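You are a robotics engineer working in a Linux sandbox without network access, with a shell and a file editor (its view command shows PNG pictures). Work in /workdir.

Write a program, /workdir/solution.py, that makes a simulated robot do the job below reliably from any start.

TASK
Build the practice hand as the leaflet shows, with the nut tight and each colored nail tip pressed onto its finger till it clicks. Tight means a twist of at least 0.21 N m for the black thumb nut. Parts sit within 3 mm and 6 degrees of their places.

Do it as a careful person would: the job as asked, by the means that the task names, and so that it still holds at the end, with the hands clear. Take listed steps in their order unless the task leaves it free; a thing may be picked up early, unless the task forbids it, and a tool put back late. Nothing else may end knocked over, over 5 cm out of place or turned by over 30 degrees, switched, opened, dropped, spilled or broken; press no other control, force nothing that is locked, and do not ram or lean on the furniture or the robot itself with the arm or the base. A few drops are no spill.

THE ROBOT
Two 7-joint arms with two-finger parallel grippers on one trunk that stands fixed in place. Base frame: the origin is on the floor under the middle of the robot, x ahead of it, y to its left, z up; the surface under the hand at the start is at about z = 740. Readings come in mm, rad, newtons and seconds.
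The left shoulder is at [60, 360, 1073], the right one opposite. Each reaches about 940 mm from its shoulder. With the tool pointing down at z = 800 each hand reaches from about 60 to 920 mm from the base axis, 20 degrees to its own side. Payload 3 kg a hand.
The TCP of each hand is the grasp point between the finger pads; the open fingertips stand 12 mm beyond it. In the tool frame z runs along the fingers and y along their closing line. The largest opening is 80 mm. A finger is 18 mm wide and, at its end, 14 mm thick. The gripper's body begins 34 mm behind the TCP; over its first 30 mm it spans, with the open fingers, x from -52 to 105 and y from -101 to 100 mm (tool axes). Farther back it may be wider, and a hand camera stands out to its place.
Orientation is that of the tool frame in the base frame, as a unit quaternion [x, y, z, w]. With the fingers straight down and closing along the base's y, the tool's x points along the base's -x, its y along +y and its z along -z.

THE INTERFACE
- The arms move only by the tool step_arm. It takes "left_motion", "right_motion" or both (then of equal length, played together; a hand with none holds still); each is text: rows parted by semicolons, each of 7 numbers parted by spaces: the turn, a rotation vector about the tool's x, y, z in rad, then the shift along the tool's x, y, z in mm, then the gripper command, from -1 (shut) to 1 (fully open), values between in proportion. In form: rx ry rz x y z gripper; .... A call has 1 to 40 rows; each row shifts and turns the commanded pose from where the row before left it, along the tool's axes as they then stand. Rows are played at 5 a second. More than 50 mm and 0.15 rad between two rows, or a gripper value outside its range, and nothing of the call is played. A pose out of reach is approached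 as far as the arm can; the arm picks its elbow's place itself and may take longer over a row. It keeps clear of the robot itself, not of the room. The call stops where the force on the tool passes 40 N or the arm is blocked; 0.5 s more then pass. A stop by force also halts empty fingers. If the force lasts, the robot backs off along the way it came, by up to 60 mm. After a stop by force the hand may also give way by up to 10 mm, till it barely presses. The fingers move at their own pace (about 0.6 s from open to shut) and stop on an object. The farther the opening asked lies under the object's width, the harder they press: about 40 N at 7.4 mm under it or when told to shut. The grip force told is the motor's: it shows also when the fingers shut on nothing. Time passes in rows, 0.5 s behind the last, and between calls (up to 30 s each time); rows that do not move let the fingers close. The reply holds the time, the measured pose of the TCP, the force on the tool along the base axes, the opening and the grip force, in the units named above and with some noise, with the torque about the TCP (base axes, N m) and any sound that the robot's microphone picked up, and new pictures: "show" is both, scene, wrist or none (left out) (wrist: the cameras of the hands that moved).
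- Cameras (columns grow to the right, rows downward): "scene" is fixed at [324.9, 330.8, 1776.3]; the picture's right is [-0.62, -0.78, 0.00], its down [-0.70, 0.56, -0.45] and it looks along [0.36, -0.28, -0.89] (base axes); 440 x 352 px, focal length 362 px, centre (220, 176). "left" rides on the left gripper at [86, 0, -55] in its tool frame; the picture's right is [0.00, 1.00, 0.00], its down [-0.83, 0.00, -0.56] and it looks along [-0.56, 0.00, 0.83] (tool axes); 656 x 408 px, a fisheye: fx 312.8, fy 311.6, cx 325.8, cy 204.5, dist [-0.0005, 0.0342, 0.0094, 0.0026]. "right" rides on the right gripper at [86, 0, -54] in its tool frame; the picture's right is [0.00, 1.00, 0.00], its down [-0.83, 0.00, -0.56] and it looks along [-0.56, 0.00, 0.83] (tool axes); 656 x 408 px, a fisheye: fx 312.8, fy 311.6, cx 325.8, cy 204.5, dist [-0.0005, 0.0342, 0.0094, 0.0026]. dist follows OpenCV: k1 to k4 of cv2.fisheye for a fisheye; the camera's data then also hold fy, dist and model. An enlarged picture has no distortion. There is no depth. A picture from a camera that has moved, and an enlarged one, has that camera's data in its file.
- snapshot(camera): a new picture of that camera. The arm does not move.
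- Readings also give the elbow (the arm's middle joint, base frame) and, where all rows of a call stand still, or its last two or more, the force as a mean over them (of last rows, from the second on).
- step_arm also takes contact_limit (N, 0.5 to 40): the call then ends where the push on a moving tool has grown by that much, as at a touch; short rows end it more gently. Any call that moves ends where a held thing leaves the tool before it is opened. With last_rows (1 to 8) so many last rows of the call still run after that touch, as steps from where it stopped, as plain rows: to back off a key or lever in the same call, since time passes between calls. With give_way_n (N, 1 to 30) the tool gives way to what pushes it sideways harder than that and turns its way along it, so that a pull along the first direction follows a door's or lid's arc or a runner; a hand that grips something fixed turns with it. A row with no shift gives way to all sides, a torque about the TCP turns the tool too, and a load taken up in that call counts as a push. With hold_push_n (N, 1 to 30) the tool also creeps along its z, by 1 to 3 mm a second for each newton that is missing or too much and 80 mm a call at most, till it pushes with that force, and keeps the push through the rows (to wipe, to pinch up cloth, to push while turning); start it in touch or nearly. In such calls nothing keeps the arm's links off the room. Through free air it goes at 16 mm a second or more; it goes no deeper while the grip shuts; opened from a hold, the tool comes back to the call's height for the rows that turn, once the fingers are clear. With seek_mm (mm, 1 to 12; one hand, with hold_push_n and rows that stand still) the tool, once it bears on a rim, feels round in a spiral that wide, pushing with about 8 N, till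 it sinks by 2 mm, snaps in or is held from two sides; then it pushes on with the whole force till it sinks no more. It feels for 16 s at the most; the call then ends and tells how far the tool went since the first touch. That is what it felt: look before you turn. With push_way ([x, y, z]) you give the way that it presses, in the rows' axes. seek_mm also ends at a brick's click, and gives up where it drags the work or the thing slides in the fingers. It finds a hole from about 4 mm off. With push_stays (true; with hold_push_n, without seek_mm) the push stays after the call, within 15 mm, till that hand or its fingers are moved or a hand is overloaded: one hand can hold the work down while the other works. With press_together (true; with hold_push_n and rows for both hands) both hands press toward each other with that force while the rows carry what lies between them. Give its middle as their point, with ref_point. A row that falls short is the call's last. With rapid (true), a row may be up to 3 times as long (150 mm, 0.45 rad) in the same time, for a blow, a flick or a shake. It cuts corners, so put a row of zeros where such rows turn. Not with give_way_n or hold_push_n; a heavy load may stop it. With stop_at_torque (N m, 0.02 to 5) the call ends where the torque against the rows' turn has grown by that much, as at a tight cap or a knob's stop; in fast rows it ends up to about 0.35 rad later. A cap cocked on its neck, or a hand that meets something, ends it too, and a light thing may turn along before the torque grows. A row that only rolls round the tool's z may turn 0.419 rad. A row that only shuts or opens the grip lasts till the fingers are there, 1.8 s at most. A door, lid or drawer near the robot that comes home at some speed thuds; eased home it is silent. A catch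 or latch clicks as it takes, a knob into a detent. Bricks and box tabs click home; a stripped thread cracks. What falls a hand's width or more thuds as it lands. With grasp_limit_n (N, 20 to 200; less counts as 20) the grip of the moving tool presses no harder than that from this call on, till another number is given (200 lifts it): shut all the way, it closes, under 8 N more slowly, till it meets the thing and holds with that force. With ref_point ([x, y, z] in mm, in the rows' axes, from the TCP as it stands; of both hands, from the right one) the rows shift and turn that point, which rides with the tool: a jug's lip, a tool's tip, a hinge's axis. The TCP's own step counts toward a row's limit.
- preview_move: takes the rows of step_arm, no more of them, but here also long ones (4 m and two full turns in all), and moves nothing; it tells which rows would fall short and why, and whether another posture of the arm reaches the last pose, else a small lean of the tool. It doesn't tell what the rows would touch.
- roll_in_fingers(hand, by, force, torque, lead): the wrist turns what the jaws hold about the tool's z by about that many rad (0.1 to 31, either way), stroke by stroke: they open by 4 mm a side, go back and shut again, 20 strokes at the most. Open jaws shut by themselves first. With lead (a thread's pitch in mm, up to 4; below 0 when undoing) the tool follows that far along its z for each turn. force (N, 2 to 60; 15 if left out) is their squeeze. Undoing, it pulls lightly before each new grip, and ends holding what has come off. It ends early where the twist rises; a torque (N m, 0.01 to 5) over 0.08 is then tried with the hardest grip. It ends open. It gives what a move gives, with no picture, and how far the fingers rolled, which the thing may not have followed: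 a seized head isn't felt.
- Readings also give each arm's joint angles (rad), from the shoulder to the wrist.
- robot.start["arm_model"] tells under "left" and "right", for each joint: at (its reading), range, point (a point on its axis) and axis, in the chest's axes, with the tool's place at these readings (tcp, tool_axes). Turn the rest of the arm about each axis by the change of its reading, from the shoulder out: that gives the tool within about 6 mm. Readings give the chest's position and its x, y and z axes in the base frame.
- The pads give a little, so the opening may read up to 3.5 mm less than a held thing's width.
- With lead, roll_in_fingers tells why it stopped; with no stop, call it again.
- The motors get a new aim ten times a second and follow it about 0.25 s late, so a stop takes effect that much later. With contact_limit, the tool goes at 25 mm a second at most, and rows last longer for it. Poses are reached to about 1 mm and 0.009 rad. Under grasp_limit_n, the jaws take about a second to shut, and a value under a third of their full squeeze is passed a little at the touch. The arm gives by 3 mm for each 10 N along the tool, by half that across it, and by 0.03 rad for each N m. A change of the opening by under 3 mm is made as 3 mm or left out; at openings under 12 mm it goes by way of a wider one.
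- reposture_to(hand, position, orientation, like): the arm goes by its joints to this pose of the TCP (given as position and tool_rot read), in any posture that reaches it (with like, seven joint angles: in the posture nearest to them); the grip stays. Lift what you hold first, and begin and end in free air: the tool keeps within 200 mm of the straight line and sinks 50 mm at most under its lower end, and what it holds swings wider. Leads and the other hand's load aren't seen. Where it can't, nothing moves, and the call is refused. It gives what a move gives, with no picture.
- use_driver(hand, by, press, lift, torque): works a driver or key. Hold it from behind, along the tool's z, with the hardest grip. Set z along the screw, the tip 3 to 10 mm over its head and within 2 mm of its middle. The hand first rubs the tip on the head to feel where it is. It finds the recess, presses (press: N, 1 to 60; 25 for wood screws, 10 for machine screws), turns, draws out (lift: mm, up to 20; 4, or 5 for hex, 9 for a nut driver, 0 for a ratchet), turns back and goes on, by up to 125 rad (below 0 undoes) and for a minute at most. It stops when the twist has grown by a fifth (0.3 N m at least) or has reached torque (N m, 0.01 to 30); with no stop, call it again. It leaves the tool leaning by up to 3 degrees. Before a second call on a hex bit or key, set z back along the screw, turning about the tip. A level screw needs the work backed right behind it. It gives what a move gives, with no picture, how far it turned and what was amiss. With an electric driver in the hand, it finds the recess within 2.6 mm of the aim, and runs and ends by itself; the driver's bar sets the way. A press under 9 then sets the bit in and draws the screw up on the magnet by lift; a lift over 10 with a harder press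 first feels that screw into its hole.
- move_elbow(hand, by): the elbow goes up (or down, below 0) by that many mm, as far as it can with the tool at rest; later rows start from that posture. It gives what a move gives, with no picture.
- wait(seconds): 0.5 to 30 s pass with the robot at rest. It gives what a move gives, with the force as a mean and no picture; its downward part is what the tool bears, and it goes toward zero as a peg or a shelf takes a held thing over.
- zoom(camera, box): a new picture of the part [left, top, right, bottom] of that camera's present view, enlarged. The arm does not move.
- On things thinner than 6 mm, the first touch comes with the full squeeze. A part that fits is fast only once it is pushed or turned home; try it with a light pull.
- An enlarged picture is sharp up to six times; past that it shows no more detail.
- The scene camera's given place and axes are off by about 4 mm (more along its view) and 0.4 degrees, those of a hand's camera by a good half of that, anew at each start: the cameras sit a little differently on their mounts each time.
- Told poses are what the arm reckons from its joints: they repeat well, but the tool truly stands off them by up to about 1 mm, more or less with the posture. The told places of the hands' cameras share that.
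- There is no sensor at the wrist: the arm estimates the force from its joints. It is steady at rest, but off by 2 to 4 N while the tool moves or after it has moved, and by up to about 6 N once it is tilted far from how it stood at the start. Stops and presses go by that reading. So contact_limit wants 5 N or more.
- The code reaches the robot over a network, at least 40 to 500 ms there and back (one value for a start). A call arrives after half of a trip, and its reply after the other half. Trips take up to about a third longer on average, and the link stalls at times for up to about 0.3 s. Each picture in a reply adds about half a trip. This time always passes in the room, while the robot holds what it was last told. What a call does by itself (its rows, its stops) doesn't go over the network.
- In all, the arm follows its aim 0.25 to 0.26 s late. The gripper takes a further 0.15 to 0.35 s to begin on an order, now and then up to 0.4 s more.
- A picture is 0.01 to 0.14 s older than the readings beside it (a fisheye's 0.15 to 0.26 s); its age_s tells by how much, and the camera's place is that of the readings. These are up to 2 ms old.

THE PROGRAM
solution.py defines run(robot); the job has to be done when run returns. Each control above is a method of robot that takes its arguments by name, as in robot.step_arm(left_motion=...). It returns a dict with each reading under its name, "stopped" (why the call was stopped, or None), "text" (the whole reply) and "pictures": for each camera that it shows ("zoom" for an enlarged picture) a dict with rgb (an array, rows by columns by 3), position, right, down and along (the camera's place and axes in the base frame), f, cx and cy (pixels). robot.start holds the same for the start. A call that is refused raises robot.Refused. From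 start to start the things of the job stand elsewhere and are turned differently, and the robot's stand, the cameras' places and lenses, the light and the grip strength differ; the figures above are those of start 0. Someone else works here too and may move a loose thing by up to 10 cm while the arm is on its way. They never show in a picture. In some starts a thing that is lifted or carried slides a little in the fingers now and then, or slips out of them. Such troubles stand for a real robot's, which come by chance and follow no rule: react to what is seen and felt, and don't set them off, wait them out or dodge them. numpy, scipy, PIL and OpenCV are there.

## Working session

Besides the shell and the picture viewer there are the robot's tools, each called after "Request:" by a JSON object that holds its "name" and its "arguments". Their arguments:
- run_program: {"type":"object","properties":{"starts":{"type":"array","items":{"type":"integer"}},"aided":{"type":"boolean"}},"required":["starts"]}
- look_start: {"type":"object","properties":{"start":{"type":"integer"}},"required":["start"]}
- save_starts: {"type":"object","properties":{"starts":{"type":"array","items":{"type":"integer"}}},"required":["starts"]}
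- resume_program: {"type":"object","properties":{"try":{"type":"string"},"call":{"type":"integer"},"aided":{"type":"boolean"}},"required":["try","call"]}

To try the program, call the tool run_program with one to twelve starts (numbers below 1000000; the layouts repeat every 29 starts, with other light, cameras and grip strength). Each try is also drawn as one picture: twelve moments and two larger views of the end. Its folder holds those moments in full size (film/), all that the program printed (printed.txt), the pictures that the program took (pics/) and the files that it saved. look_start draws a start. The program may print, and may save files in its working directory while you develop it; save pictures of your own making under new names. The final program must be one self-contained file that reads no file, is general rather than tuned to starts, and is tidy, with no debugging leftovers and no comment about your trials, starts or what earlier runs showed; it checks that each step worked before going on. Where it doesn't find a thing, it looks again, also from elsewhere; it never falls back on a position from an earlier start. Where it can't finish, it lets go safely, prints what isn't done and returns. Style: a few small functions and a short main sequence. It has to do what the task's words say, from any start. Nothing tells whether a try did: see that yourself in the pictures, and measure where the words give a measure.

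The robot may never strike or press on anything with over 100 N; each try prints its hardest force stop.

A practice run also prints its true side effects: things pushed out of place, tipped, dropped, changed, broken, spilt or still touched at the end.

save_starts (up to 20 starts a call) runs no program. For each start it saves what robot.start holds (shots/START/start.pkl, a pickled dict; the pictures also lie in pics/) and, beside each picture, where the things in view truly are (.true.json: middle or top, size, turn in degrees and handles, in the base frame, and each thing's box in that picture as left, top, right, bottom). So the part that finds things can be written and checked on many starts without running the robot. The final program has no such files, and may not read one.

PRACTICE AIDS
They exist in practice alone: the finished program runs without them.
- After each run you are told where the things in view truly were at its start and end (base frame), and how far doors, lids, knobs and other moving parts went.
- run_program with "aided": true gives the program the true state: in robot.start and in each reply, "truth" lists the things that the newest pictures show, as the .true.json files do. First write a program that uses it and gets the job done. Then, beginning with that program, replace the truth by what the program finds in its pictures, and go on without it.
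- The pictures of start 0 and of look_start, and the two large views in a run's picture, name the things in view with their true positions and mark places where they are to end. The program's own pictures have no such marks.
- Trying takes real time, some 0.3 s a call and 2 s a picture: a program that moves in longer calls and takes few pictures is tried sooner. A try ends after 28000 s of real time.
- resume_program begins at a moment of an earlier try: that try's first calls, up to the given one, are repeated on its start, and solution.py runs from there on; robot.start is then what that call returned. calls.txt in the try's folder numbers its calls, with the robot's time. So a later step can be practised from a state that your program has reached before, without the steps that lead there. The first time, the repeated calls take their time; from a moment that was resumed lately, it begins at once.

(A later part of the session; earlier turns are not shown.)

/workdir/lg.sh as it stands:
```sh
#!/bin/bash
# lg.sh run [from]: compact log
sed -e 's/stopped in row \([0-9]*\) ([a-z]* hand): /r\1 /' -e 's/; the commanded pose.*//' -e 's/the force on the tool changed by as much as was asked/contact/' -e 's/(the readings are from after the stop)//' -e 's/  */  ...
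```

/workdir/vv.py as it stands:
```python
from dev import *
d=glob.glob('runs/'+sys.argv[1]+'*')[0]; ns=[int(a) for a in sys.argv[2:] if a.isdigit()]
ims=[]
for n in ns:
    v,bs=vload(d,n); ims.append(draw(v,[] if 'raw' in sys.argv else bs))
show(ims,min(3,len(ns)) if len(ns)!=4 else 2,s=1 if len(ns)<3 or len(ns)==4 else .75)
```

Request:
{"name": "run_program", "arguments": {"starts": [5,3], "aided": true}}

```text
start 5: the program ran to its end; ended at 891 s after 308 calls; force stops 0; side effects: none; picture: runs/019_start5/film.png
truly, at the start (base frame, mm): practice hand palm middle [611.0, 450.0, 749.0], turned -86.0 degrees; practice hand cover middle [557.0, 304.0, 746.0], turned -53.0 degrees; practice thumb middle [762.0, -287.0, 749.0], turned -4.0 degrees; practice index finger middle [435.0, -386.0, 749.0], turned 62.0 degrees; practice middle finger middle [620.0, -292.0, 749.0], turned -5.0 degrees; practice ring finger middle [739.0, -181.0, 749.0], turned 135.0 degrees; practice little finger middle [677.0, -528.0, 749.0], turned -25.0 degrees; black thumb nut middle [483.0, 182.0, 748.0], turned 15.0 degrees; teal nail tip middle [790.0, 167.0, 762.0], turned -89.0 degrees; red nail tip middle [788.0, 302.0, 762.0], turned -89.0 degrees; pink nail tip middle [789.0, 212.0, 762.0], turned -89.0 degrees; purple nail tip middle [790.0, 122.0, 762.0], turned -89.0 degrees; orange nail tip middle [789.0, 257.0, 762.0], turned -89.0 degrees; nail tip holder middle [791.0, 212.0, 751.0], turned -89.0 degrees
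truly, at the end (base frame, mm): practice hand palm middle [695.0, -40.0, 771.0], turned -89.0 degrees; practice hand cover middle [695.0, -41.0, 786.0], turned -90.0 degrees; practice thumb middle [672.0, 17.0, 775.0], turned -147.0 degrees; practice index finger middle [622.0, 4.0, 775.0], turned -114.0 degrees; practice middle finger middle [615.0, -27.0, 775.0], turned -96.0 degrees; practice ring finger middle [619.0, -57.0, 775.0], turned -79.0 degrees; practice little finger middle [630.0, -84.0, 775.0], turned -60.0 degrees; black thumb nut middle [691.0, -40.0, 801.0], turned -39.0 degrees; teal nail tip middle [655.0, 49.0, 782.0], turned -148.0 degrees; red nail tip middle [582.0, 19.0, 782.0], turned -114.0 degrees; pink nail tip middle [568.0, -22.0, 782.0], turned -96.0 degrees; purple nail tip middle [576.0, -65.0, 782.0], turned -78.0 degrees; orange nail tip middle [596.0, -100.0, 782.0], turned -61.0 degrees
palm: something is in the way of the jaws
DONE

start 3: the program ran to its end; ended at 861 s after 316 calls; force stops 0; side effects: none; picture: runs/019_start3/film.png
truly, at the start (base frame, mm): practice hand palm middle [434.0, 287.0, 749.0], turned -8.0 degrees; practice hand cover middle [417.0, 431.0, 746.0], turned 174.0 degrees; practice thumb middle [561.0, -388.0, 749.0], turned 10.0 degrees; practice index finger middle [714.0, -257.0, 749.0], turned 102.0 degrees; practice middle finger middle [469.0, -241.0, 749.0], turned 21.0 degrees; practice ring finger middle [681.0, -133.0, 749.0], turned -8.0 degrees; practice little finger middle [572.0, -232.0, 749.0], turned -7.0 degrees; black thumb nut middle [849.0, 386.0, 748.0], turned 91.0 degrees; teal nail tip middle [675.0, 337.0, 762.0], turned -84.0 degrees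; red nail tip middle [662.0, 471.0, 762.0], turned -84.0 degrees; pink nail tip middle [671.0, 381.0, 762.0], turned -84.0 degrees; purple nail tip middle [680.0, 292.0, 762.0], turned -84.0 degrees; orange nail tip middle [666.0, 426.0, 762.0], turned -84.0 degrees; nail tip holder middle [673.0, 382.0, 751.0], turned -84.0 degrees
truly, at the end (base frame, mm): practice hand palm middle [645.0, 60.0, 771.0], turned -90.0 degrees; practice hand cover middle [645.0, 60.0, 786.0], turned -90.0 degrees; practice thumb middle [623.0, 117.0, 775.0], turned -148.0 degrees; practice index finger middle [574.0, 105.0, 775.0], turned -115.0 degrees; practice middle finger middle [566.0, 74.0, 775.0], turned -96.0 degrees; practice ring finger middle [569.0, 45.0, 775.0], turned -81.0 degrees; practice little finger middle [580.0, 16.0, 775.0], turned -61.0 degrees; black thumb nut middle [641.0, 60.0, 801.0], turned 43.0 degrees; teal nail tip middle [607.0, 149.0, 782.0], turned -149.0 degrees; red nail tip middle [533.0, 121.0, 782.0], turned -115.0 degrees; pink nail tip middle [520.0, 79.0, 782.0], turned -96.0 degrees; purple nail tip middle [526.0, 38.0, 782.0], turned -80.0 degrees; orange nail tip middle [546.0, 1.0, 782.0], turned -61.0 degrees; nail tip holder middle [673.0, 381.0, 751.0], turned -84.0 degrees
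DONE
```

```bash
cd /workdir; ./lg.sh 019_start5 | grep -v -e '  fit v' -e 'best v' | cut -c1-200 | head -150
```

```text
[4] survey True
[6] fit v3 jaws moved [-0.35 2.16 0.6 -0. 0. 0. ] at [648.13 -25.14 881.49 -0.05 -0.33 0.41] sup 0.81
[6] fit v3 stand moved [ 1.47 -1.72 -1.13 -0. 0. 0.09] at [691.33 -39.89 760.88 0. -0.02 0.08] sup 0.97
[8] fit v4 jaws moved [ 0.24 0.04 -0.12 -0. -0. 0. ] at [652.15 -29.91 880.78 -0. 0.11 119.84] sup 0.88
[8] fit v4 stand moved [ 0.37 0.61 0.03 0.01 -0. 0.1 ] at [691.7 -39.27 760.9 0.01 -0.02 0.18] sup 0.98
[8] cal True [-2.12 -0.14 0.62 -0. 0.04 0.22] [691.22 -39.58 760.84 0.02 -0.01 -0.06] 0.977810650887574
[11] fit v5 jaws moved [-4.96 1.79 2.02 0. 0. -0. ] at [647.14 -26.64 881.83 0.44 -0.03 0.21] sup 0.95
[11] fit v5 stand moved [-0.27 -1.64 1.59 -0. 0. 0.18] at [690.95 -41.22 762.43 0.02 -0.01 0.12] sup 0.97
[13] fit v6 jaws moved [ 0.22 0. -0.14 0. 0. -0. ] at [ 651.09 -31.39 881.56 -0.3 -0.09 -119.6 ] sup 0.88
[13] fit v6 stand moved [ 0. 0.14 -0.29 -0. -0. -0.01] at [690.95 -41.08 762.15 0.01 -0.01 0.11] sup 0.98
[13] cal True [-1.91 2.92 4.38 -0. 0.05 -0.07] [690.91 -41.16 762.27 0.01 -0.01 0.19] 0.9733893557422969
[13] STATE cal
[13] ===== palm
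[18] fit v8 palm moved [-0.74 -0.61 -0.31 -0. -0. 0.03] at [607.24 448.9 739.99 -0. -0. 4.22] sup 0.99
[20] left cl9 t 51.9 [640.1, 451.3, 770.4] F [-1.1, 0.6, 0.2] w 64.0 STOP r5 contact
[20] LOST palm something is in the way of the jaws
[25] fit v10 palm moved [-0.85 -1.2 -0.64 -0. -0. 0.06] at [673.47 393.11 740.06 -0. -0. 3.6 ] sup 0.99
[27] left cl9 t 70.7 [707.5, 395.3, 756.9] F [0.2, 1.8, -2.6] w 64.0 STOP None {}
[28] joint [-0.28 0.19 -0.35 -0. -0. -0.06] sup 0.93
[28] TRUTH palm mine-true [ 0.17 -0.48 -0.79] yaw 0.5 tilt 0 true [677.0, 394.0, 749.0] -87.0 [740.0, 758.0]
[32] fit v12 stand moved [-0.02 0.25 -0.37 -0.01 -0. 0. ] at [690.89 -40.9 761.9 0. -0.02 0.19] sup 0.91
[32] measure palm slid [ 0.12 0.19 -0.21 0.08 -0.05 -0.24] sup 0.97
[32] TRUTH palm mine-true [-0.52 -1. -0.67] yaw 0.5 tilt 0 true [647.0, -41.0, 825.0] -90.0 [816.0, 834.0]
[34] circled [-0.45 0.04 41.19 0.08 0.17 -0.32] [-2.2, 0.0, -3.0]
[35] left cl7 t 95.5 [725.8, -40.4, 810.4] F [2.1, 1.9, 1.5] w 50.3 STOP r8 contact
[35] lower palm 0.7 left [-0.44 -0.25 31.09 -0.03 0.28 -0.32] held [ 34.52 0.06 -17.37 -0.07 -0.13 179.76]
[36] fit v13 stand moved [-0.05 -0.27 -0.13 -0.01 -0. -0.03] at [690.84 -41.17 761.77 -0. -0.02 0.16] sup 0.98
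[36] measure palm slid [-0.01 0.01 0. -0.01 -0.05 0. ] sup 0.98
[36] TRUTH palm mine-true [ 0.34 -0.59 -0.61] yaw 0.0 tilt 0 true [695.0, -40.0, 802.0] -90.0 [793.0, 811.0]
[36] off [ 0.55 0.57 31.1 0.02 -0.19 -0.15]
[39] fit v14 stand moved [ 0.13 0.35 0.14 -0.01 -0. 0.04] at [690.97 -40.82 761.91 -0.01 -0.02 0.2 ] sup 0.90
[39] measure palm slid [ 0.02 -0. -0.02 0. 0.01 -0. ] sup 0.96
[39] TRUTH palm mine-true [ 0.16 -0.3 -0.81] yaw 0.6 tilt 0 true [645.0, -41.0, 825.0] -90.0 [815.0, 834.0]
[41] circled [-0.3 0.66 40.95 0.06 0. -0.09] [-1.9, -0.9, -2.1]
[42] left cl7 t 114.1 [725.7, -40.4, 810.4] F [1.6, -0.4, 0.7] w 50.3 STOP r8 contact
[42] lower palm 0.7 left [-0.29 -0.13 31.05 -0.06 0. -0.09] held [ 34.54 0.07 -17.36 -0.15 -0.11 179.77]
[43] fit v15 stand moved [-0.34 -0.32 -0.03 -0. -0. -0.04] at [690.64 -41.14 761.89 -0.02 -0.02 0.16] sup 0.97
[43] measure palm slid [-0.02 -0. 0.01 -0.01 -0.02 0.01] sup 0.98
[43] TRUTH palm mine-true [-0.77 -0.69 -0.55] yaw 0.2 tilt 0 true [696.0, -40.0, 802.0] -90.0 [793.0, 811.0]
[43] off [ 0.61 0.42 31.06 0.04 -0.04 0.04]
[46] fit v16 stand moved [ 0.35 0.07 0.08 -0.01 -0. 0.02] at [690.99 -41.07 761.97 -0.03 -0.02 0.18] sup 0.92
[46] measure palm slid [-0. 0. -0.01 0. 0.02 -0. ] sup 0.96
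[46] TRUTH palm mine-true [-0.67 -0.59 -0.9 ] yaw 0.2 tilt 0 true [645.0, -41.0, 825.0] -90.0 [815.0, 834.0]
[48] circled [ 0.18 -0.3 40.99 0.04 -0.46 -0.06] [-0.3, -0.4, -3.2]
[49] left cl7 t 135.5 [725.6, -40.9, 779.5] F [0.7, -1.5, 0.5] w 50.3 STOP None {}
[49] lower palm 1.2 left [-0.13 0.13 0.09 0.38 -0.01 -0.06] held [ 34.52 0.07 -17.36 -0.15 -0.1 179.77]
[50] fit v17 stand moved [ 0.33 -0.23 -0.32 -0. -0.02 0.01] at [691.32 -41.3 761.65 -0.03 -0.04 0.19] sup 0.91
[50] measure palm slid [-0.09 0.01 0.08 0. 0.02 -0.01] sup 0.98
[50] TRUTH palm mine-true [ 0.21 -1.32 -0.38] yaw 0.3 tilt 0 true [695.0, -40.0, 771.0] -90.0 [762.0, 780.0]
[50] off [-0.09 -0.1 0.46 -0.36 -0.04 0.11]
[54] fit v18 stand moved [-0.73 0.1 -0.06 -0. -0.01 -0. ] at [690.59 -41.2 761.59 -0.03 -0.05 0.19] sup 0.97
[54] fit v18 palm moved [ 0.18 -0.14 0.28 -0.06 0.05 0.14] at [690.78 -41.34 761.87 -0.09 0. 0.33] sup 1.00
[54] palm OFF [ 0.18 -0.14 0.28 -0.06 0.05 0.14] sup 1.00
[54] TRUTH palm mine-true [-0.22 -1.31 -0.63] yaw 0.3 tilt 0 true [695.0, -40.0, 771.0] -90.0 [762.0, 780.0]
[54] STATE palm
[54] ===== index
[60] fit v20 index moved [-0.18 -0.17 -0.24 -0. 0. 0.04] at [ 414.17 -371.57 740.08 -0. 0. 152.19] sup 0.95
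[62] right cl9 t 159.8 [438.9, -384.8, 754.9] F [-0.7, -0.4, 1.9] w 31.1 STOP None {}
[63] joint [-0.13 0.28 -0.29 -0. 0. 0.27] sup 0.77
[63] TRUTH index mine-true [ 1.34 0.04 -0.35] yaw 0.5 tilt 0 true [435.0, -386.0, 749.0] 62.0 [740.0, 758.0]
[67] fit v22 stand moved [ 0.62 1.54 -0.58 0.01 -0. -0.19] at [691.21 -39.66 761.01 -0.03 -0.05 -0. ] sup 0.84
[67] fit v22 palm moved [-0.01 -0.3 -0.14 0.01 0. -0.07] at [691.38 -40.1 761.15 -0.07 0. 0.07] sup 1.00
[67] measure index slid [ 0.15 -0.01 -0.22 -0. -0.02 0.16] sup 0.95
[67] TRUTH index mine-true [-0.9 0.37 -0.17] yaw -0.3 tilt 1 true [621.0, 2.0, 789.0] -111.0 [780.0, 799.0]
[69] circled [ 0.28 -0.49 3.48 0.08 -0.25 -0.05] [0.4, 0.0, 2.0]
[70] right cl7 t 183.7 [619.7, 1.1, 780.9] F [1.0, -0.8, 5.1] w 16.6 STOP None {}
[70] lower index 0.7 left [-0.35 0.54 -0.02 0.15 -0. -0.06] held [ -27.77 -0.09 -15.33 0.04 -0. -179.84]
[71] fit v23 stand moved [-0.28 -0.07 0.08 0. -0. 0.02] at [690.92 -39.74 761.09 -0.02 -0.05 0.02] sup 0.86
[71] fit v23 palm moved [ 0.15 -0.14 0.04 0.01 0.01 0.09] at [691.25 -40.31 761.26 -0.06 0.01 0.19] sup 1.00
[71] measure index slid [-1.09 -0.09 1. -0.23 0.75 0.08] sup 0.88
[71] TRUTH index mine-true [0.04 0.24 0.46] yaw 0.3 tilt 0 true [623.0, 2.0, 775.0] -112.0 [766.0, 784.0]
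[71] off [ 1.65 0. 1.29 0.08 -0.9 0.09]
[75] fit v24 stand moved [ 0.17 0.25 0.19 0.01 0. -0.01] at [691.1 -39.49 761.28 -0.02 -0.05 0.01] sup 0.97
[75] fit v24 index moved [ 0.69 -0.23 1.04 0.17 -0.55 0. ] at [645.88 -9.16 766.97 0. -0.58 -21.82] sup 0.99
[75] index OFF [ 0.69 -0.23 1.04 0.17 -0.55 0. ] sup 0.99
[75] TRUTH index mine-true [-0.7 0.65 0.57] yaw 0.2 tilt 0 true [623.0, 2.0, 775.0] -112.0 [766.0, 784.0]
[75] STATE index
[75] ===== thumb
[80] fit v26 thumb moved [ 0.27 -0.97 -0.58 -0. -0. 0.15] at [ 761. -267.74 739.43 0. -0. 85.83] sup 0.98
[82] right cl9 t 206.5 [759.1, -297.7, 754.2] F [1.0, -0.2, 0.7] w 31.1 STOP None {}
[83] joint [-0. 0.03 -0.06 -0. 0. -0.08] sup 0.77
[83] TRUTH thumb mine-true [ 0.56 -0.37 -0.78] yaw -0.2 tilt 0 true [762.0, -287.0, 749.0] -4.0 [740.0, 758.0]
[88] fit v28 stand moved [-0.28 -0.52 -0.09 0. -0. -0.07] at [690.81 -40.01 761.19 -0.01 -0.05 -0.06] sup 0.91
[88] fit v28 palm moved [ 0.14 0.17 -0.17 0. 0. 0.04] at [691.28 -40.41 761.19 -0.05 0.01 0.14] sup 0.98
[88] measure thumb slid [ 3.62 -0.05 -0.16 0.11 0.84 -0.04] sup 0.96
[88] TRUTH thumb mine-true [-0.38 0.85 -0.23] yaw -0.3 tilt 1 true [668.0, 20.0, 790.0] -147.0 [780.0, 800.0]
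[90] circled [ 0.74 -0.24 3.5 0.01 -0.01 0.03] [0.9, -0.5, 1.6]
[91] right cl7 t 235.5 [671.1, 24.4, 780.2] F [1.7, 0.6, 2.4] w 17.8 STOP None {}
[91] lower thumb 0.7 left [-0.3 0.26 -0.39 0.01 -0.01 0.03] held [-26.47 -0.02 -14.56 1.32 -0.17 179.95]
[92] fit v29 stand moved [ 0.22 -0.08 -0.46 0. -0. -0. ] at [691.03 -40.09 760.73 -0.01 -0.06 -0.07] sup 0.93
[92] fit v29 palm moved [-0.62 0.5 0.12 0.01 0.01 0.18] at [690.88 -40. 760.85 -0.03 0.02 0.31] sup 0.98
[92] measure thumb slid [ 0.13 0.02 -0.04 0.18 0.04 0.1 ] sup 0.90
[92] TRUTH thumb mine-true [ 0.15 0.17 -0.92] yaw 0.4 tilt 0 true [672.0, 17.0, 775.0] -148.0 [766.0, 784.0]
[92] off [ 0.79 0.07 -0.08 -0.12 -0.05 0.08]
[96] fit v30 stand moved [0.13 0.29 0.27 0. 0. 0.03] at [691.16 -39.8 761.01 -0. -0.06 -0.04] sup 0.93
[96] fit v30 thumb moved [ 0.62 -0.52 -0.16 0.12 0.27 -0.37] at [684.65 2.45 765.45 0.21 0.19 -58.03] sup 0.98
[96] thumb OFF [ 0.62 -0.52 -0.16 0.12 0.27 -0.37] sup 0.98
[96] TRUTH thumb mine-true [-0.23 1.31 -0.62] yaw -0.0 tilt 0 true [672.0, 16.0, 775.0] -148.0 [766.0, 784.0]
[96] STATE thumb
[96] ===== little
[101] fit v32 little moved [ 0.27 -0.29 -0.31 -0. 0. 0.09] at [ 682.02 -509.6 739.48 -0. 0. 64.58] sup 0.91
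[103] right cl9 t 258.0 [670.9, -530.7, 753.7] F [1.0, 0.9, 1.2] w 31.4 STOP None {}
[104] joint [-0.32 0.08 -0.89 -0. 0. -0.03] sup 0.93
[104] TRUTH little mine-true [-1.07 -1.58 -1.55] yaw -0.5 tilt 0 true [677.0, -528.0, 749.0] -25.0 [740.0, 758.0]
[109] fit v34 stand moved [ 0.02 -0.32 0.48 0. 0. -0.02] at [691.18 -40.12 761.49 -0. -0.05 -0.06] sup 0.99
[109] fit v34 palm moved [ 0.15 -0.13 0.39 0.03 0.01 0.91] at [691.19 -40.16 762. 0.01 0.03 1.22] sup 0.98
[109] measure little slid [-0.32 -0.01 -0.12 -0.04 -0.01 -0.24] sup 0.91
[109] TRUTH little mine-true [-0.85 -0.81 -0.48] yaw 0.2 tilt 0 true [629.0, -83.0, 791.0] -63.0 [782.0, 800.0]
[111] circled [-0.21 -0.34 3.35 -0.14 0.04 0.24] [1.8, -1.1, 1.8]
[112] right cl7 t 288.1 [624.7, -83.7, 780.8] F [1.9, 0.0, 1.8] w 15.2 STOP None {}
[112] lower little 0.7 left [ 0.06 -0.27 -0.95 0.36 0.15 -0.23] held [-23.83 0.09 -15.23 -0.01 0.07 179.76]
[113] fit v35 stand moved [-0.11 0.12 -0.22 0. 0. 0.03] at [691.07 -40. 761.27 0. -0.05 -0.04] sup 0.96
[113] fit v35 palm moved [ 0.27 -0. -0.05 0.02 -0.01 -0.41] at [691.35 -40.03 761.73 0.03 0.02 0.84] sup 0.97
[113] measure little slid [-3.91 0.09 0.74 0.25 -2.46 -0.34] sup 0.89
[113] TRUTH little mine-true [2.8 0.88 0.07] yaw -0.3 tilt 1 true [630.0, -84.0, 775.0] -62.0 [766.0, 784.0]
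[113] off [ 3.37 -0.55 -0.86 -0.66 2.3 -0.13]
[117] fit v36 stand moved [ 0.3 0.27 0.36 0.01 0. -0.07] at [691.37 -39.72 761.63 0.01 -0.05 -0.1 ] sup 1.00
[117] fit v36 little moved [ 0.83 -0.41 0.9 -0.44 -0.88 0.51] at [647. -71.86 767.49 -0.17 -0.95 28.28] sup 0.90
[117] little OFF [ 0.83 -0.41 0.9 -0.44 -0.88 0.51] sup 0.90
[117] TRUTH little mine-true [0.44 0.71 1.05] yaw 0.3 tilt 0 true [630.0, -85.0, 775.0] -62.0 [766.0, 784.0]
[117] STATE little
[117] ===== ring
[122] fit v38 ring moved [-0.08 1.12 -0.62 -0. 0. 0.01] at [ 721.19 -199.99 739.67 0. 0. -134.98] sup 0.97
[124] right cl9 t 313.7 [758.2, -163.5, 754.8] F [1.4, -1.0, 1.4] w 31.4 STOP None {}
[125] joint [-0.04 0.07 -0.58 -0. 0. 0.02] sup 0.88
[125] TRUTH ring mine-true [ 1.18 0.8 -1.06] yaw 0.0 tilt 0 true [739.0, -181.0, 749.0] 135.0 [740.0, 758.0]
[129] fit v40 stand moved [-0.5 1.09 0.08 0. -0. 0.54] at [690.88 -38.63 761.71 0.01 -0.05 0.44] sup 0.93
[129] fit v40 palm moved [-0.04 -0.18 -0.26 0.02 -0.01 0.09] at [691.12 -38.84 761.91 0.06 0.02 1.4 ] sup 0.97
[129] measure ring slid [-0.37 -0.08 0.24 -0.05 0.11 -0.75] sup 0.91
[129] TRUTH ring mine-true [-1.23 0.08 -0.94] yaw 0.2 tilt 1 true [621.0, -56.0, 793.0] -80.0 [784.0, 802.0]
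[131] circled [-0.57 0.21 3.71 -0.19 0.37 0.48] [1.4, -2.5, 0.7]
[132] right cl7 t 336.0 [593.6, -60.8, 781.2] F [1.2, -1.6, 1.5] w 15.5 STOP None {}
[132] lower ring 0.7 left [ 0.46 -0.22 -0.69 0.1 -0.13 -0.09] held [-52.38 0.59 -15.38 0.17 0.08 179.25]
[133] fit v41 stand moved [ 0.5 -1.05 -0.07 -0. -0. -0.54] at [691.39 -39.68 761.64 0.01 -0.05 -0.11] sup 0.97
[133] fit v41 palm moved [-0.75 0.31 -0.26 0.01 -0. -0.85] at [690.87 -39.59 761.58 0.07 0.01 0.01] sup 0.98
[133] measure ring slid [-0.11 -0.05 0.13 0.08 0.22 -0.01] sup 0.93
[133] TRUTH ring mine-true [-0.74 -0.28 -0.23] yaw -0.5 tilt 1 true [619.0, -56.0, 775.0] -78.0 [766.0, 784.0]
[133] off [ 0.1 -0.15 -0.09 -0.17 -0.14 1.49]
[137] fit v42 stand moved [-0.14 0.5 0.22 0. -0. 0.09] at [691.24 -39.18 761.86 0.02 -0.05 -0.02] sup 0.91
[137] fit v42 ring moved [ 0.28 -0.25 -0.15 0.06 0.17 1.39] at [645.06 -49.87 766.15 0.11 0.18 11.49] sup 0.95
[137] ring OFF [ 0.28 -0.25 -0.15 0.06 0.17 1.39] sup 0.95
[137] TRUTH ring mine-true [-0.62 0.06 0.07] yaw -0.5 tilt 0 true [619.0, -56.0, 775.0] -78.0 [766.0, 784.0]
[137] STATE ring
[137] ===== middle
[142] fit v44 middle moved [ 0.13 -0.59 -0.6 -0. -0. 0.14] at [ 623.28 -261.99 739.56 0. -0. 84.9 ] sup 0.97
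[144] right cl9 t 360.4 [618.6, -318.6, 753.7] F [1.1, -0.5, 1.5] w 31.4 STOP None {}
[145] joint [ 0.01 0.02 0.02 -0. -0. -0.06] sup 0.55
[145] TRUTH middle mine-true [ 0.48 -0.49 -0.57] yaw -0.2 tilt 0 true [620.0, -292.0, 749.0] -5.0 [740.0, 758.0]
[150] fit v46 stand moved [-0.13 -0.08 -0.3 0.01 0. 0.12] at [691.11 -39.26 761.56 0.03 -0.05 0.1 ] sup 1.00
[150] fit v46 palm moved [ 0.26 -0.33 0.1 0.01 0. -0.08] at [690.85 -39.5 761.61 0.09 0.02 0.14] sup 0.97
```

View /workdir/runs/019_start5/film.png

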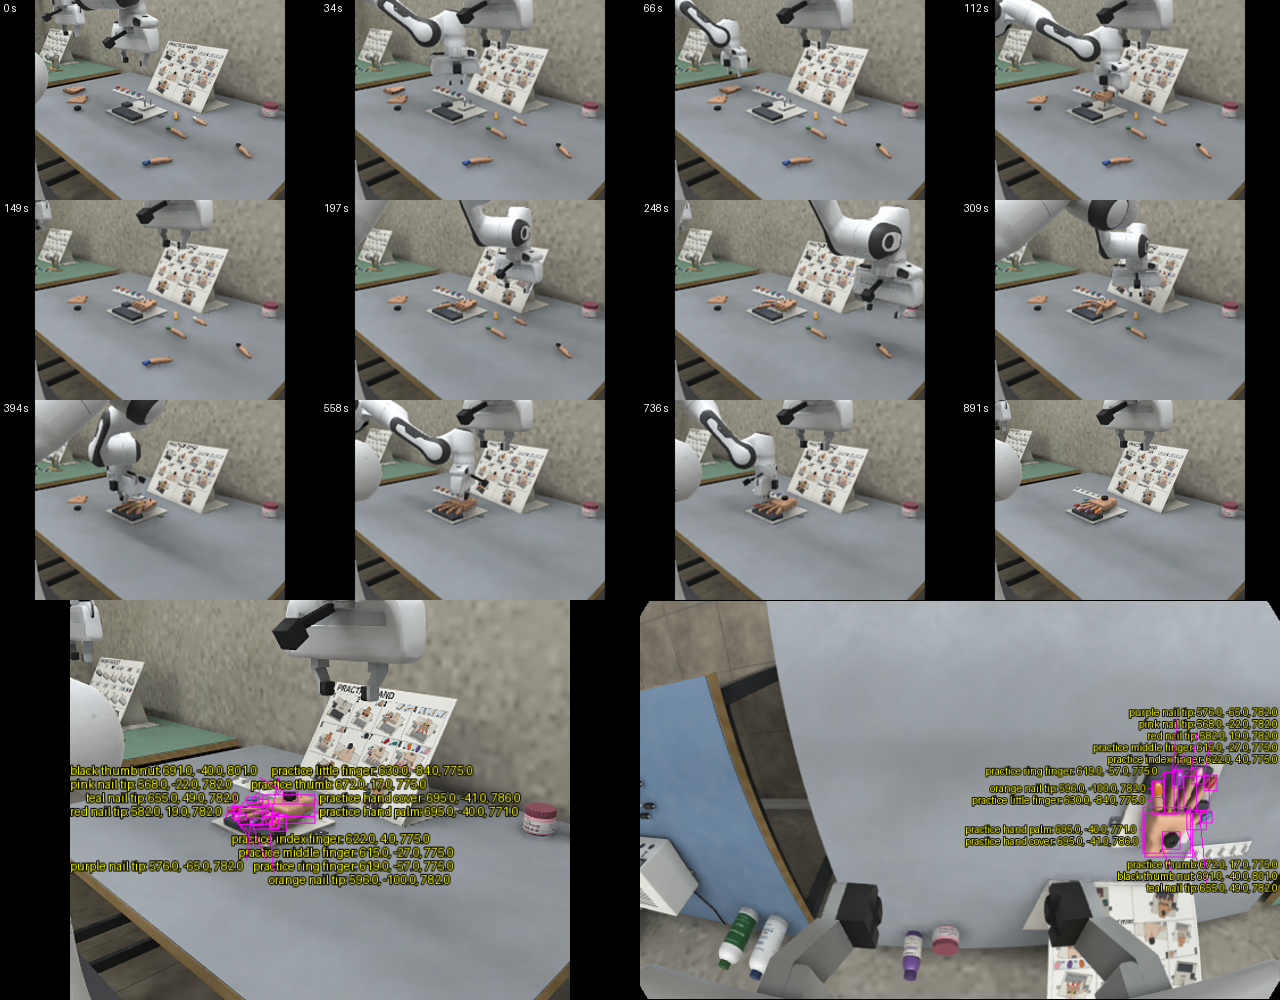

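```bash
cd /workdir; ls -la --time-style=full-iso runs/019_start*/log.txt runs/019_start*/v001.png; for r in 019_start5 019_start3 017_start5 017_start3 016; do echo $r; ./lg.sh $r | grep -e 'lower ' -e LOST -e TRANSFER | cut -c1-150; done; python3 vv.py 019_start5 13 15
```

```text
-rw-r--r-- 1 agent agent  34040 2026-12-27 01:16:23.627240998 +0000 runs/019_start3/log.txt
-rw-r--r-- 1 agent agent 344976 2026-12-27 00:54:50.109662683 +0000 runs/019_start3/v001.png
-rw-r--r-- 1 agent agent  35497 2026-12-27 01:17:12.752115030 +0000 runs/019_start5/log.txt
-rw-r--r-- 1 agent agent 393756 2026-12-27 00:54:53.813662818 +0000 runs/019_start5/v001.png
019_start5
[20] LOST palm something is in the way of the jaws
[35] lower palm 0.7 left [-0.44 -0.25 31.09 -0.03 0.28 -0.32] held [ 34.52 0.06 -17.37 -0.07 -0.13 179.76]
[42] lower palm 0.7 left [-0.29 -0.13 31.05 -0.06 0. -0.09] held [ 34.54 0.07 -17.36 -0.15 -0.11 179.77]
[49] lower palm 1.2 left [-0.13 0.13 0.09 0.38 -0.01 -0.06] held [ 34.52 0.07 -17.36 -0.15 -0.1 179.77]
[70] lower index 0.7 left [-0.35 0.54 -0.02 0.15 -0. -0.06] held [ -27.77 -0.09 -15.33 0.04 -0. -179.84]
[91] lower thumb 0.7 left [-0.3 0.26 -0.39 0.01 -0.01 0.03] held [-26.47 -0.02 -14.56 1.32 -0.17 179.95]
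[112] lower little 0.7 left [ 0.06 -0.27 -0.95 0.36 0.15 -0.23] held [-23.83 0.09 -15.23 -0.01 0.07 179.76]
[132] lower ring 0.7 left [ 0.46 -0.22 -0.69 0.1 -0.13 -0.09] held [-52.38 0.59 -15.38 0.17 0.08 179.25]
[153] lower middle 0.7 left [ 0.25 0.23 -0.25 0.04 0.09 -0.2 ] held [ -56.39 -0.12 -14.01 -0.29 0.11 -179.88]
[174] lower cover 0.7 left [-0.46 0.25 0.25 0.35 0.14 0.11] held [ 31.9 -0.14 -14.01 2.1 -0.15 179.38]
[194] lower nut 0.7 left [-0.22 0.29 7.19 0.1 -0.07 0.42] held [ 0.04 0.02 -15.91 -0.1 -0.15 180. ]
[218] lower red 0.7 left [ 0.2 -0.26 0.88 0.05 -0.18 0.07] held [ 2.62 0.03 -11.28 0.16 0.65 0.04]
[239] lower teal 0.7 left [-0.39 -0.22 1.02 0.29 -0.28 0.04] held [ 2.29 0.11 -11.11 -0.33 0.37 -0.63]
[260] lower orange 0.7 left [-0.19 0.26 0.98 -0.04 0.08 0.14] held [ 2.31 -0.05 -11.76 0.18 0.21 0.21]
[281] lower purple 0.7 left [ 0. 0.12 1.13 0.03 -0.04 -0. ] held [ 3.12 0.03 -10.73 -0.3 -1. -0.69]
[302] lower pink 0.7 left [ 0.4 0.15 0.82 -0.41 -0.12 0.29] held [ 3.56 -0.19 -11.97 -0.21 -0.31 -0.12]
019_start3
[28] lower palm 0.7 left [-0.08 0. 0.21 -0.37 0.13 0.14] held [ 33.68 0. -16.61 -0.35 0.38 179.77]
[50] lower index 0.7 left [ 0.46 -0.62 -0.62 0.12 0.14 -0.38] held [ -28.11 -0.08 -14.59 0.74 0.04 -179.87]
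[71] lower thumb 0.7 left [ 0.01 0.25 -0.18 0.15 0.03 0.01] held [-29.97 -0.04 -13.57 0.04 0.11 179.97]
[92] lower little 0.7 left [ 0.25 -0.76 -0.25 -0.16 -0.11 0.46] held [-23.99 0.04 -14.87 0.14 0.11 179.88]
[101] TRANSFER ring right grip [-52. 0. 14. 0. 0. 0.] there [ 0. 0. 0. 0. -0. -0.] to [ 684.27 -106.33 740.41 0. 0. 60. ]
[128] lower ring 0.7 left [-0.31 0.36 0.13 -0.11 -0.02 -0.28] held [-52.2 0.05 -13.93 0.68 -0.13 179.97]
[150] lower middle 0.7 left [ 0.32 -0.38 -0.27 -0.12 -0.02 0.21] held [-57.12 0.41 -15.14 -0.55 0.26 179.49]
[175] lower cover 0.7 left [ 0.17 0.59 12.75 0.34 -0.07 0.16] held [ 31.74 0.23 -13.18 -2.09 -0.17 -179.87]
[182] lower cover 0.7 left [-0.4 -0.03 0.82 -0.09 0.09 0.23] held [ 31.84 0.21 -13.17 -1.81 -0.12 -179.82]
[202] lower nut 0.7 left [ 0.09 0.23 7.67 0.06 -0.37 0.02] held [ 0.2 0.03 -15.35 -0.05 0.13 -100. ]
[226] lower red 0.7 left [ 0.17 0.19 1.07 -0.05 -0.03 -0.21] held [ 3.52 -0.01 -11.39 0.16 0.02 0.15]
[247] lower teal 0.7 left [ 0.16 -0.06 1.03 -0.08 0.07 0.14] held [ 2.16 -0. -11.23 0.28 0.32 0.3 ]
[268] lower orange 0.7 left [ 0.29 -0.41 0.82 -0.19 0.15 -0.06] held [ 2.75 -0.17 -11.72 -0.11 0.4 0.08]
[289] lower purple 0.7 left [ 0.46 -0.15 0.72 0.13 -0.15 -0.05] held [ 2.8 0.07 -11.22 -0.25 0.09 -0.35]
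[310] lower pink 0.7 left [ 0.53 -0.4 0.85 -0.01 -0.42 -0.09] held [ 4.11 -0.04 -12.17 0.24 0.27 0.38]
017_start5
[27] lower palm 0.7 left [ 0.39 0.24 0.02 -0.21 -0.15 0.32] held [ 42.49 0.32 -16.42 -0.4 0.04 -179.71]
[48] lower index 0.7 left [-0.12 0.15 0.38 0.13 -0.02 0.09] held [-28.09 0.11 -13.89 0.72 -0.53 179.82]
[68] lower thumb 0.7 left [ 0.29 0.74 -0.39 -0.26 -0.04 -0.15] held [ -29.89 -0.03 -13.28 -0.88 0.39 -179.86]
[89] lower little 0.7 left [ 0.74 0.48 -0.7 -0.38 -0.08 0.09] held [-24.44 -0.04 -13.44 1.09 0.26 179.95]
[105] LOST it slipped out of the jaws
[119] lower ring 0.7 left [-0.26 -0.01 0.09 -0.4 0. 0.3 ] held [-50.1 0.08 -13.51 0.01 0.31 179.82]
[140] lower middle 0.7 left [ 0.24 0.01 -0.06 -0.07 0.21 -0.1 ] held [ -54.98 -0.45 -13.82 -0.34 -0.16 -179.5 ]
[161] lower cover 0.7 left [0.07 0.5 0.75 0.2 0.13 0.08] held [ 32.98 0.04 -13.73 1.95 -0.33 179.81]
[181] lower nut 0.7 left [ 0.11 0.1 7.59 -0.19 0.32 -0.07] held [ -0.48 0.02 -15.9 1.1 0. 179.79]
[204] lower red 0.7 left [ 0.16 0.32 1.68 0.03 0.04 -0.31] held [ 2. -0.07 -12.43 0.21 -2.96 0.04]
[229] lower teal 0.7 left [ 0.49 -0.11 2.15 -0.13 0.22 -0.11] held [ 1.59 0.01 -11.51 -0.67 -0.76 -0.48]
[254] lower orange 0.7 left [-0.34 -0.36 2.17 -0.04 -0.06 0.11] held [ 1.47 0.03 -11.61 -0.17 -1.07 -0.16]
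[279] lower purple 0.7 left [ 0.22 0.13 1.44 0.36 -0.31 -0.09] held [ 1.44 -0. -11.55 -0.31 -2.98 -0.22]
[300] LOST it slipped out of the jaws
017_start3
[18] LOST it has been moved
[32] lower palm 0.7 left [-0.03 0.41 0.08 -0.08 0.14 0.29] held [ 34.04 -0.2 -16.55 0.07 0.75 179.55]
[53] lower index 0.7 left [-0.13 0.51 -0.14 0.04 0.25 0.11] held [-28.26 0.09 -13.46 0.91 -0.02 179.78]
[73] lower thumb 0.7 left [ 0.66 0.37 -0.73 -0.25 0.23 0.13] held [-30.19 0.05 -13.57 0.48 -0.22 179.89]
[94] lower little 0.7 left [-0.16 0.21 -0.17 -0.15 -0.22 -0.03] held [-24.57 0.16 -14.04 0.4 -0.18 179.63]
[101] lower little 0.7 left [ 0.28 -0.13 -0.57 0.04 0.04 0.27] held [-24.51 0.15 -14.07 0.29 -0.49 179.72]
[108] lower little 1.2 left [ 0.09 0.52 -0.32 -0.24 0.05 -0.01] held [-24.7 0.13 -13.9 0.56 -0.61 179.79]
016
```

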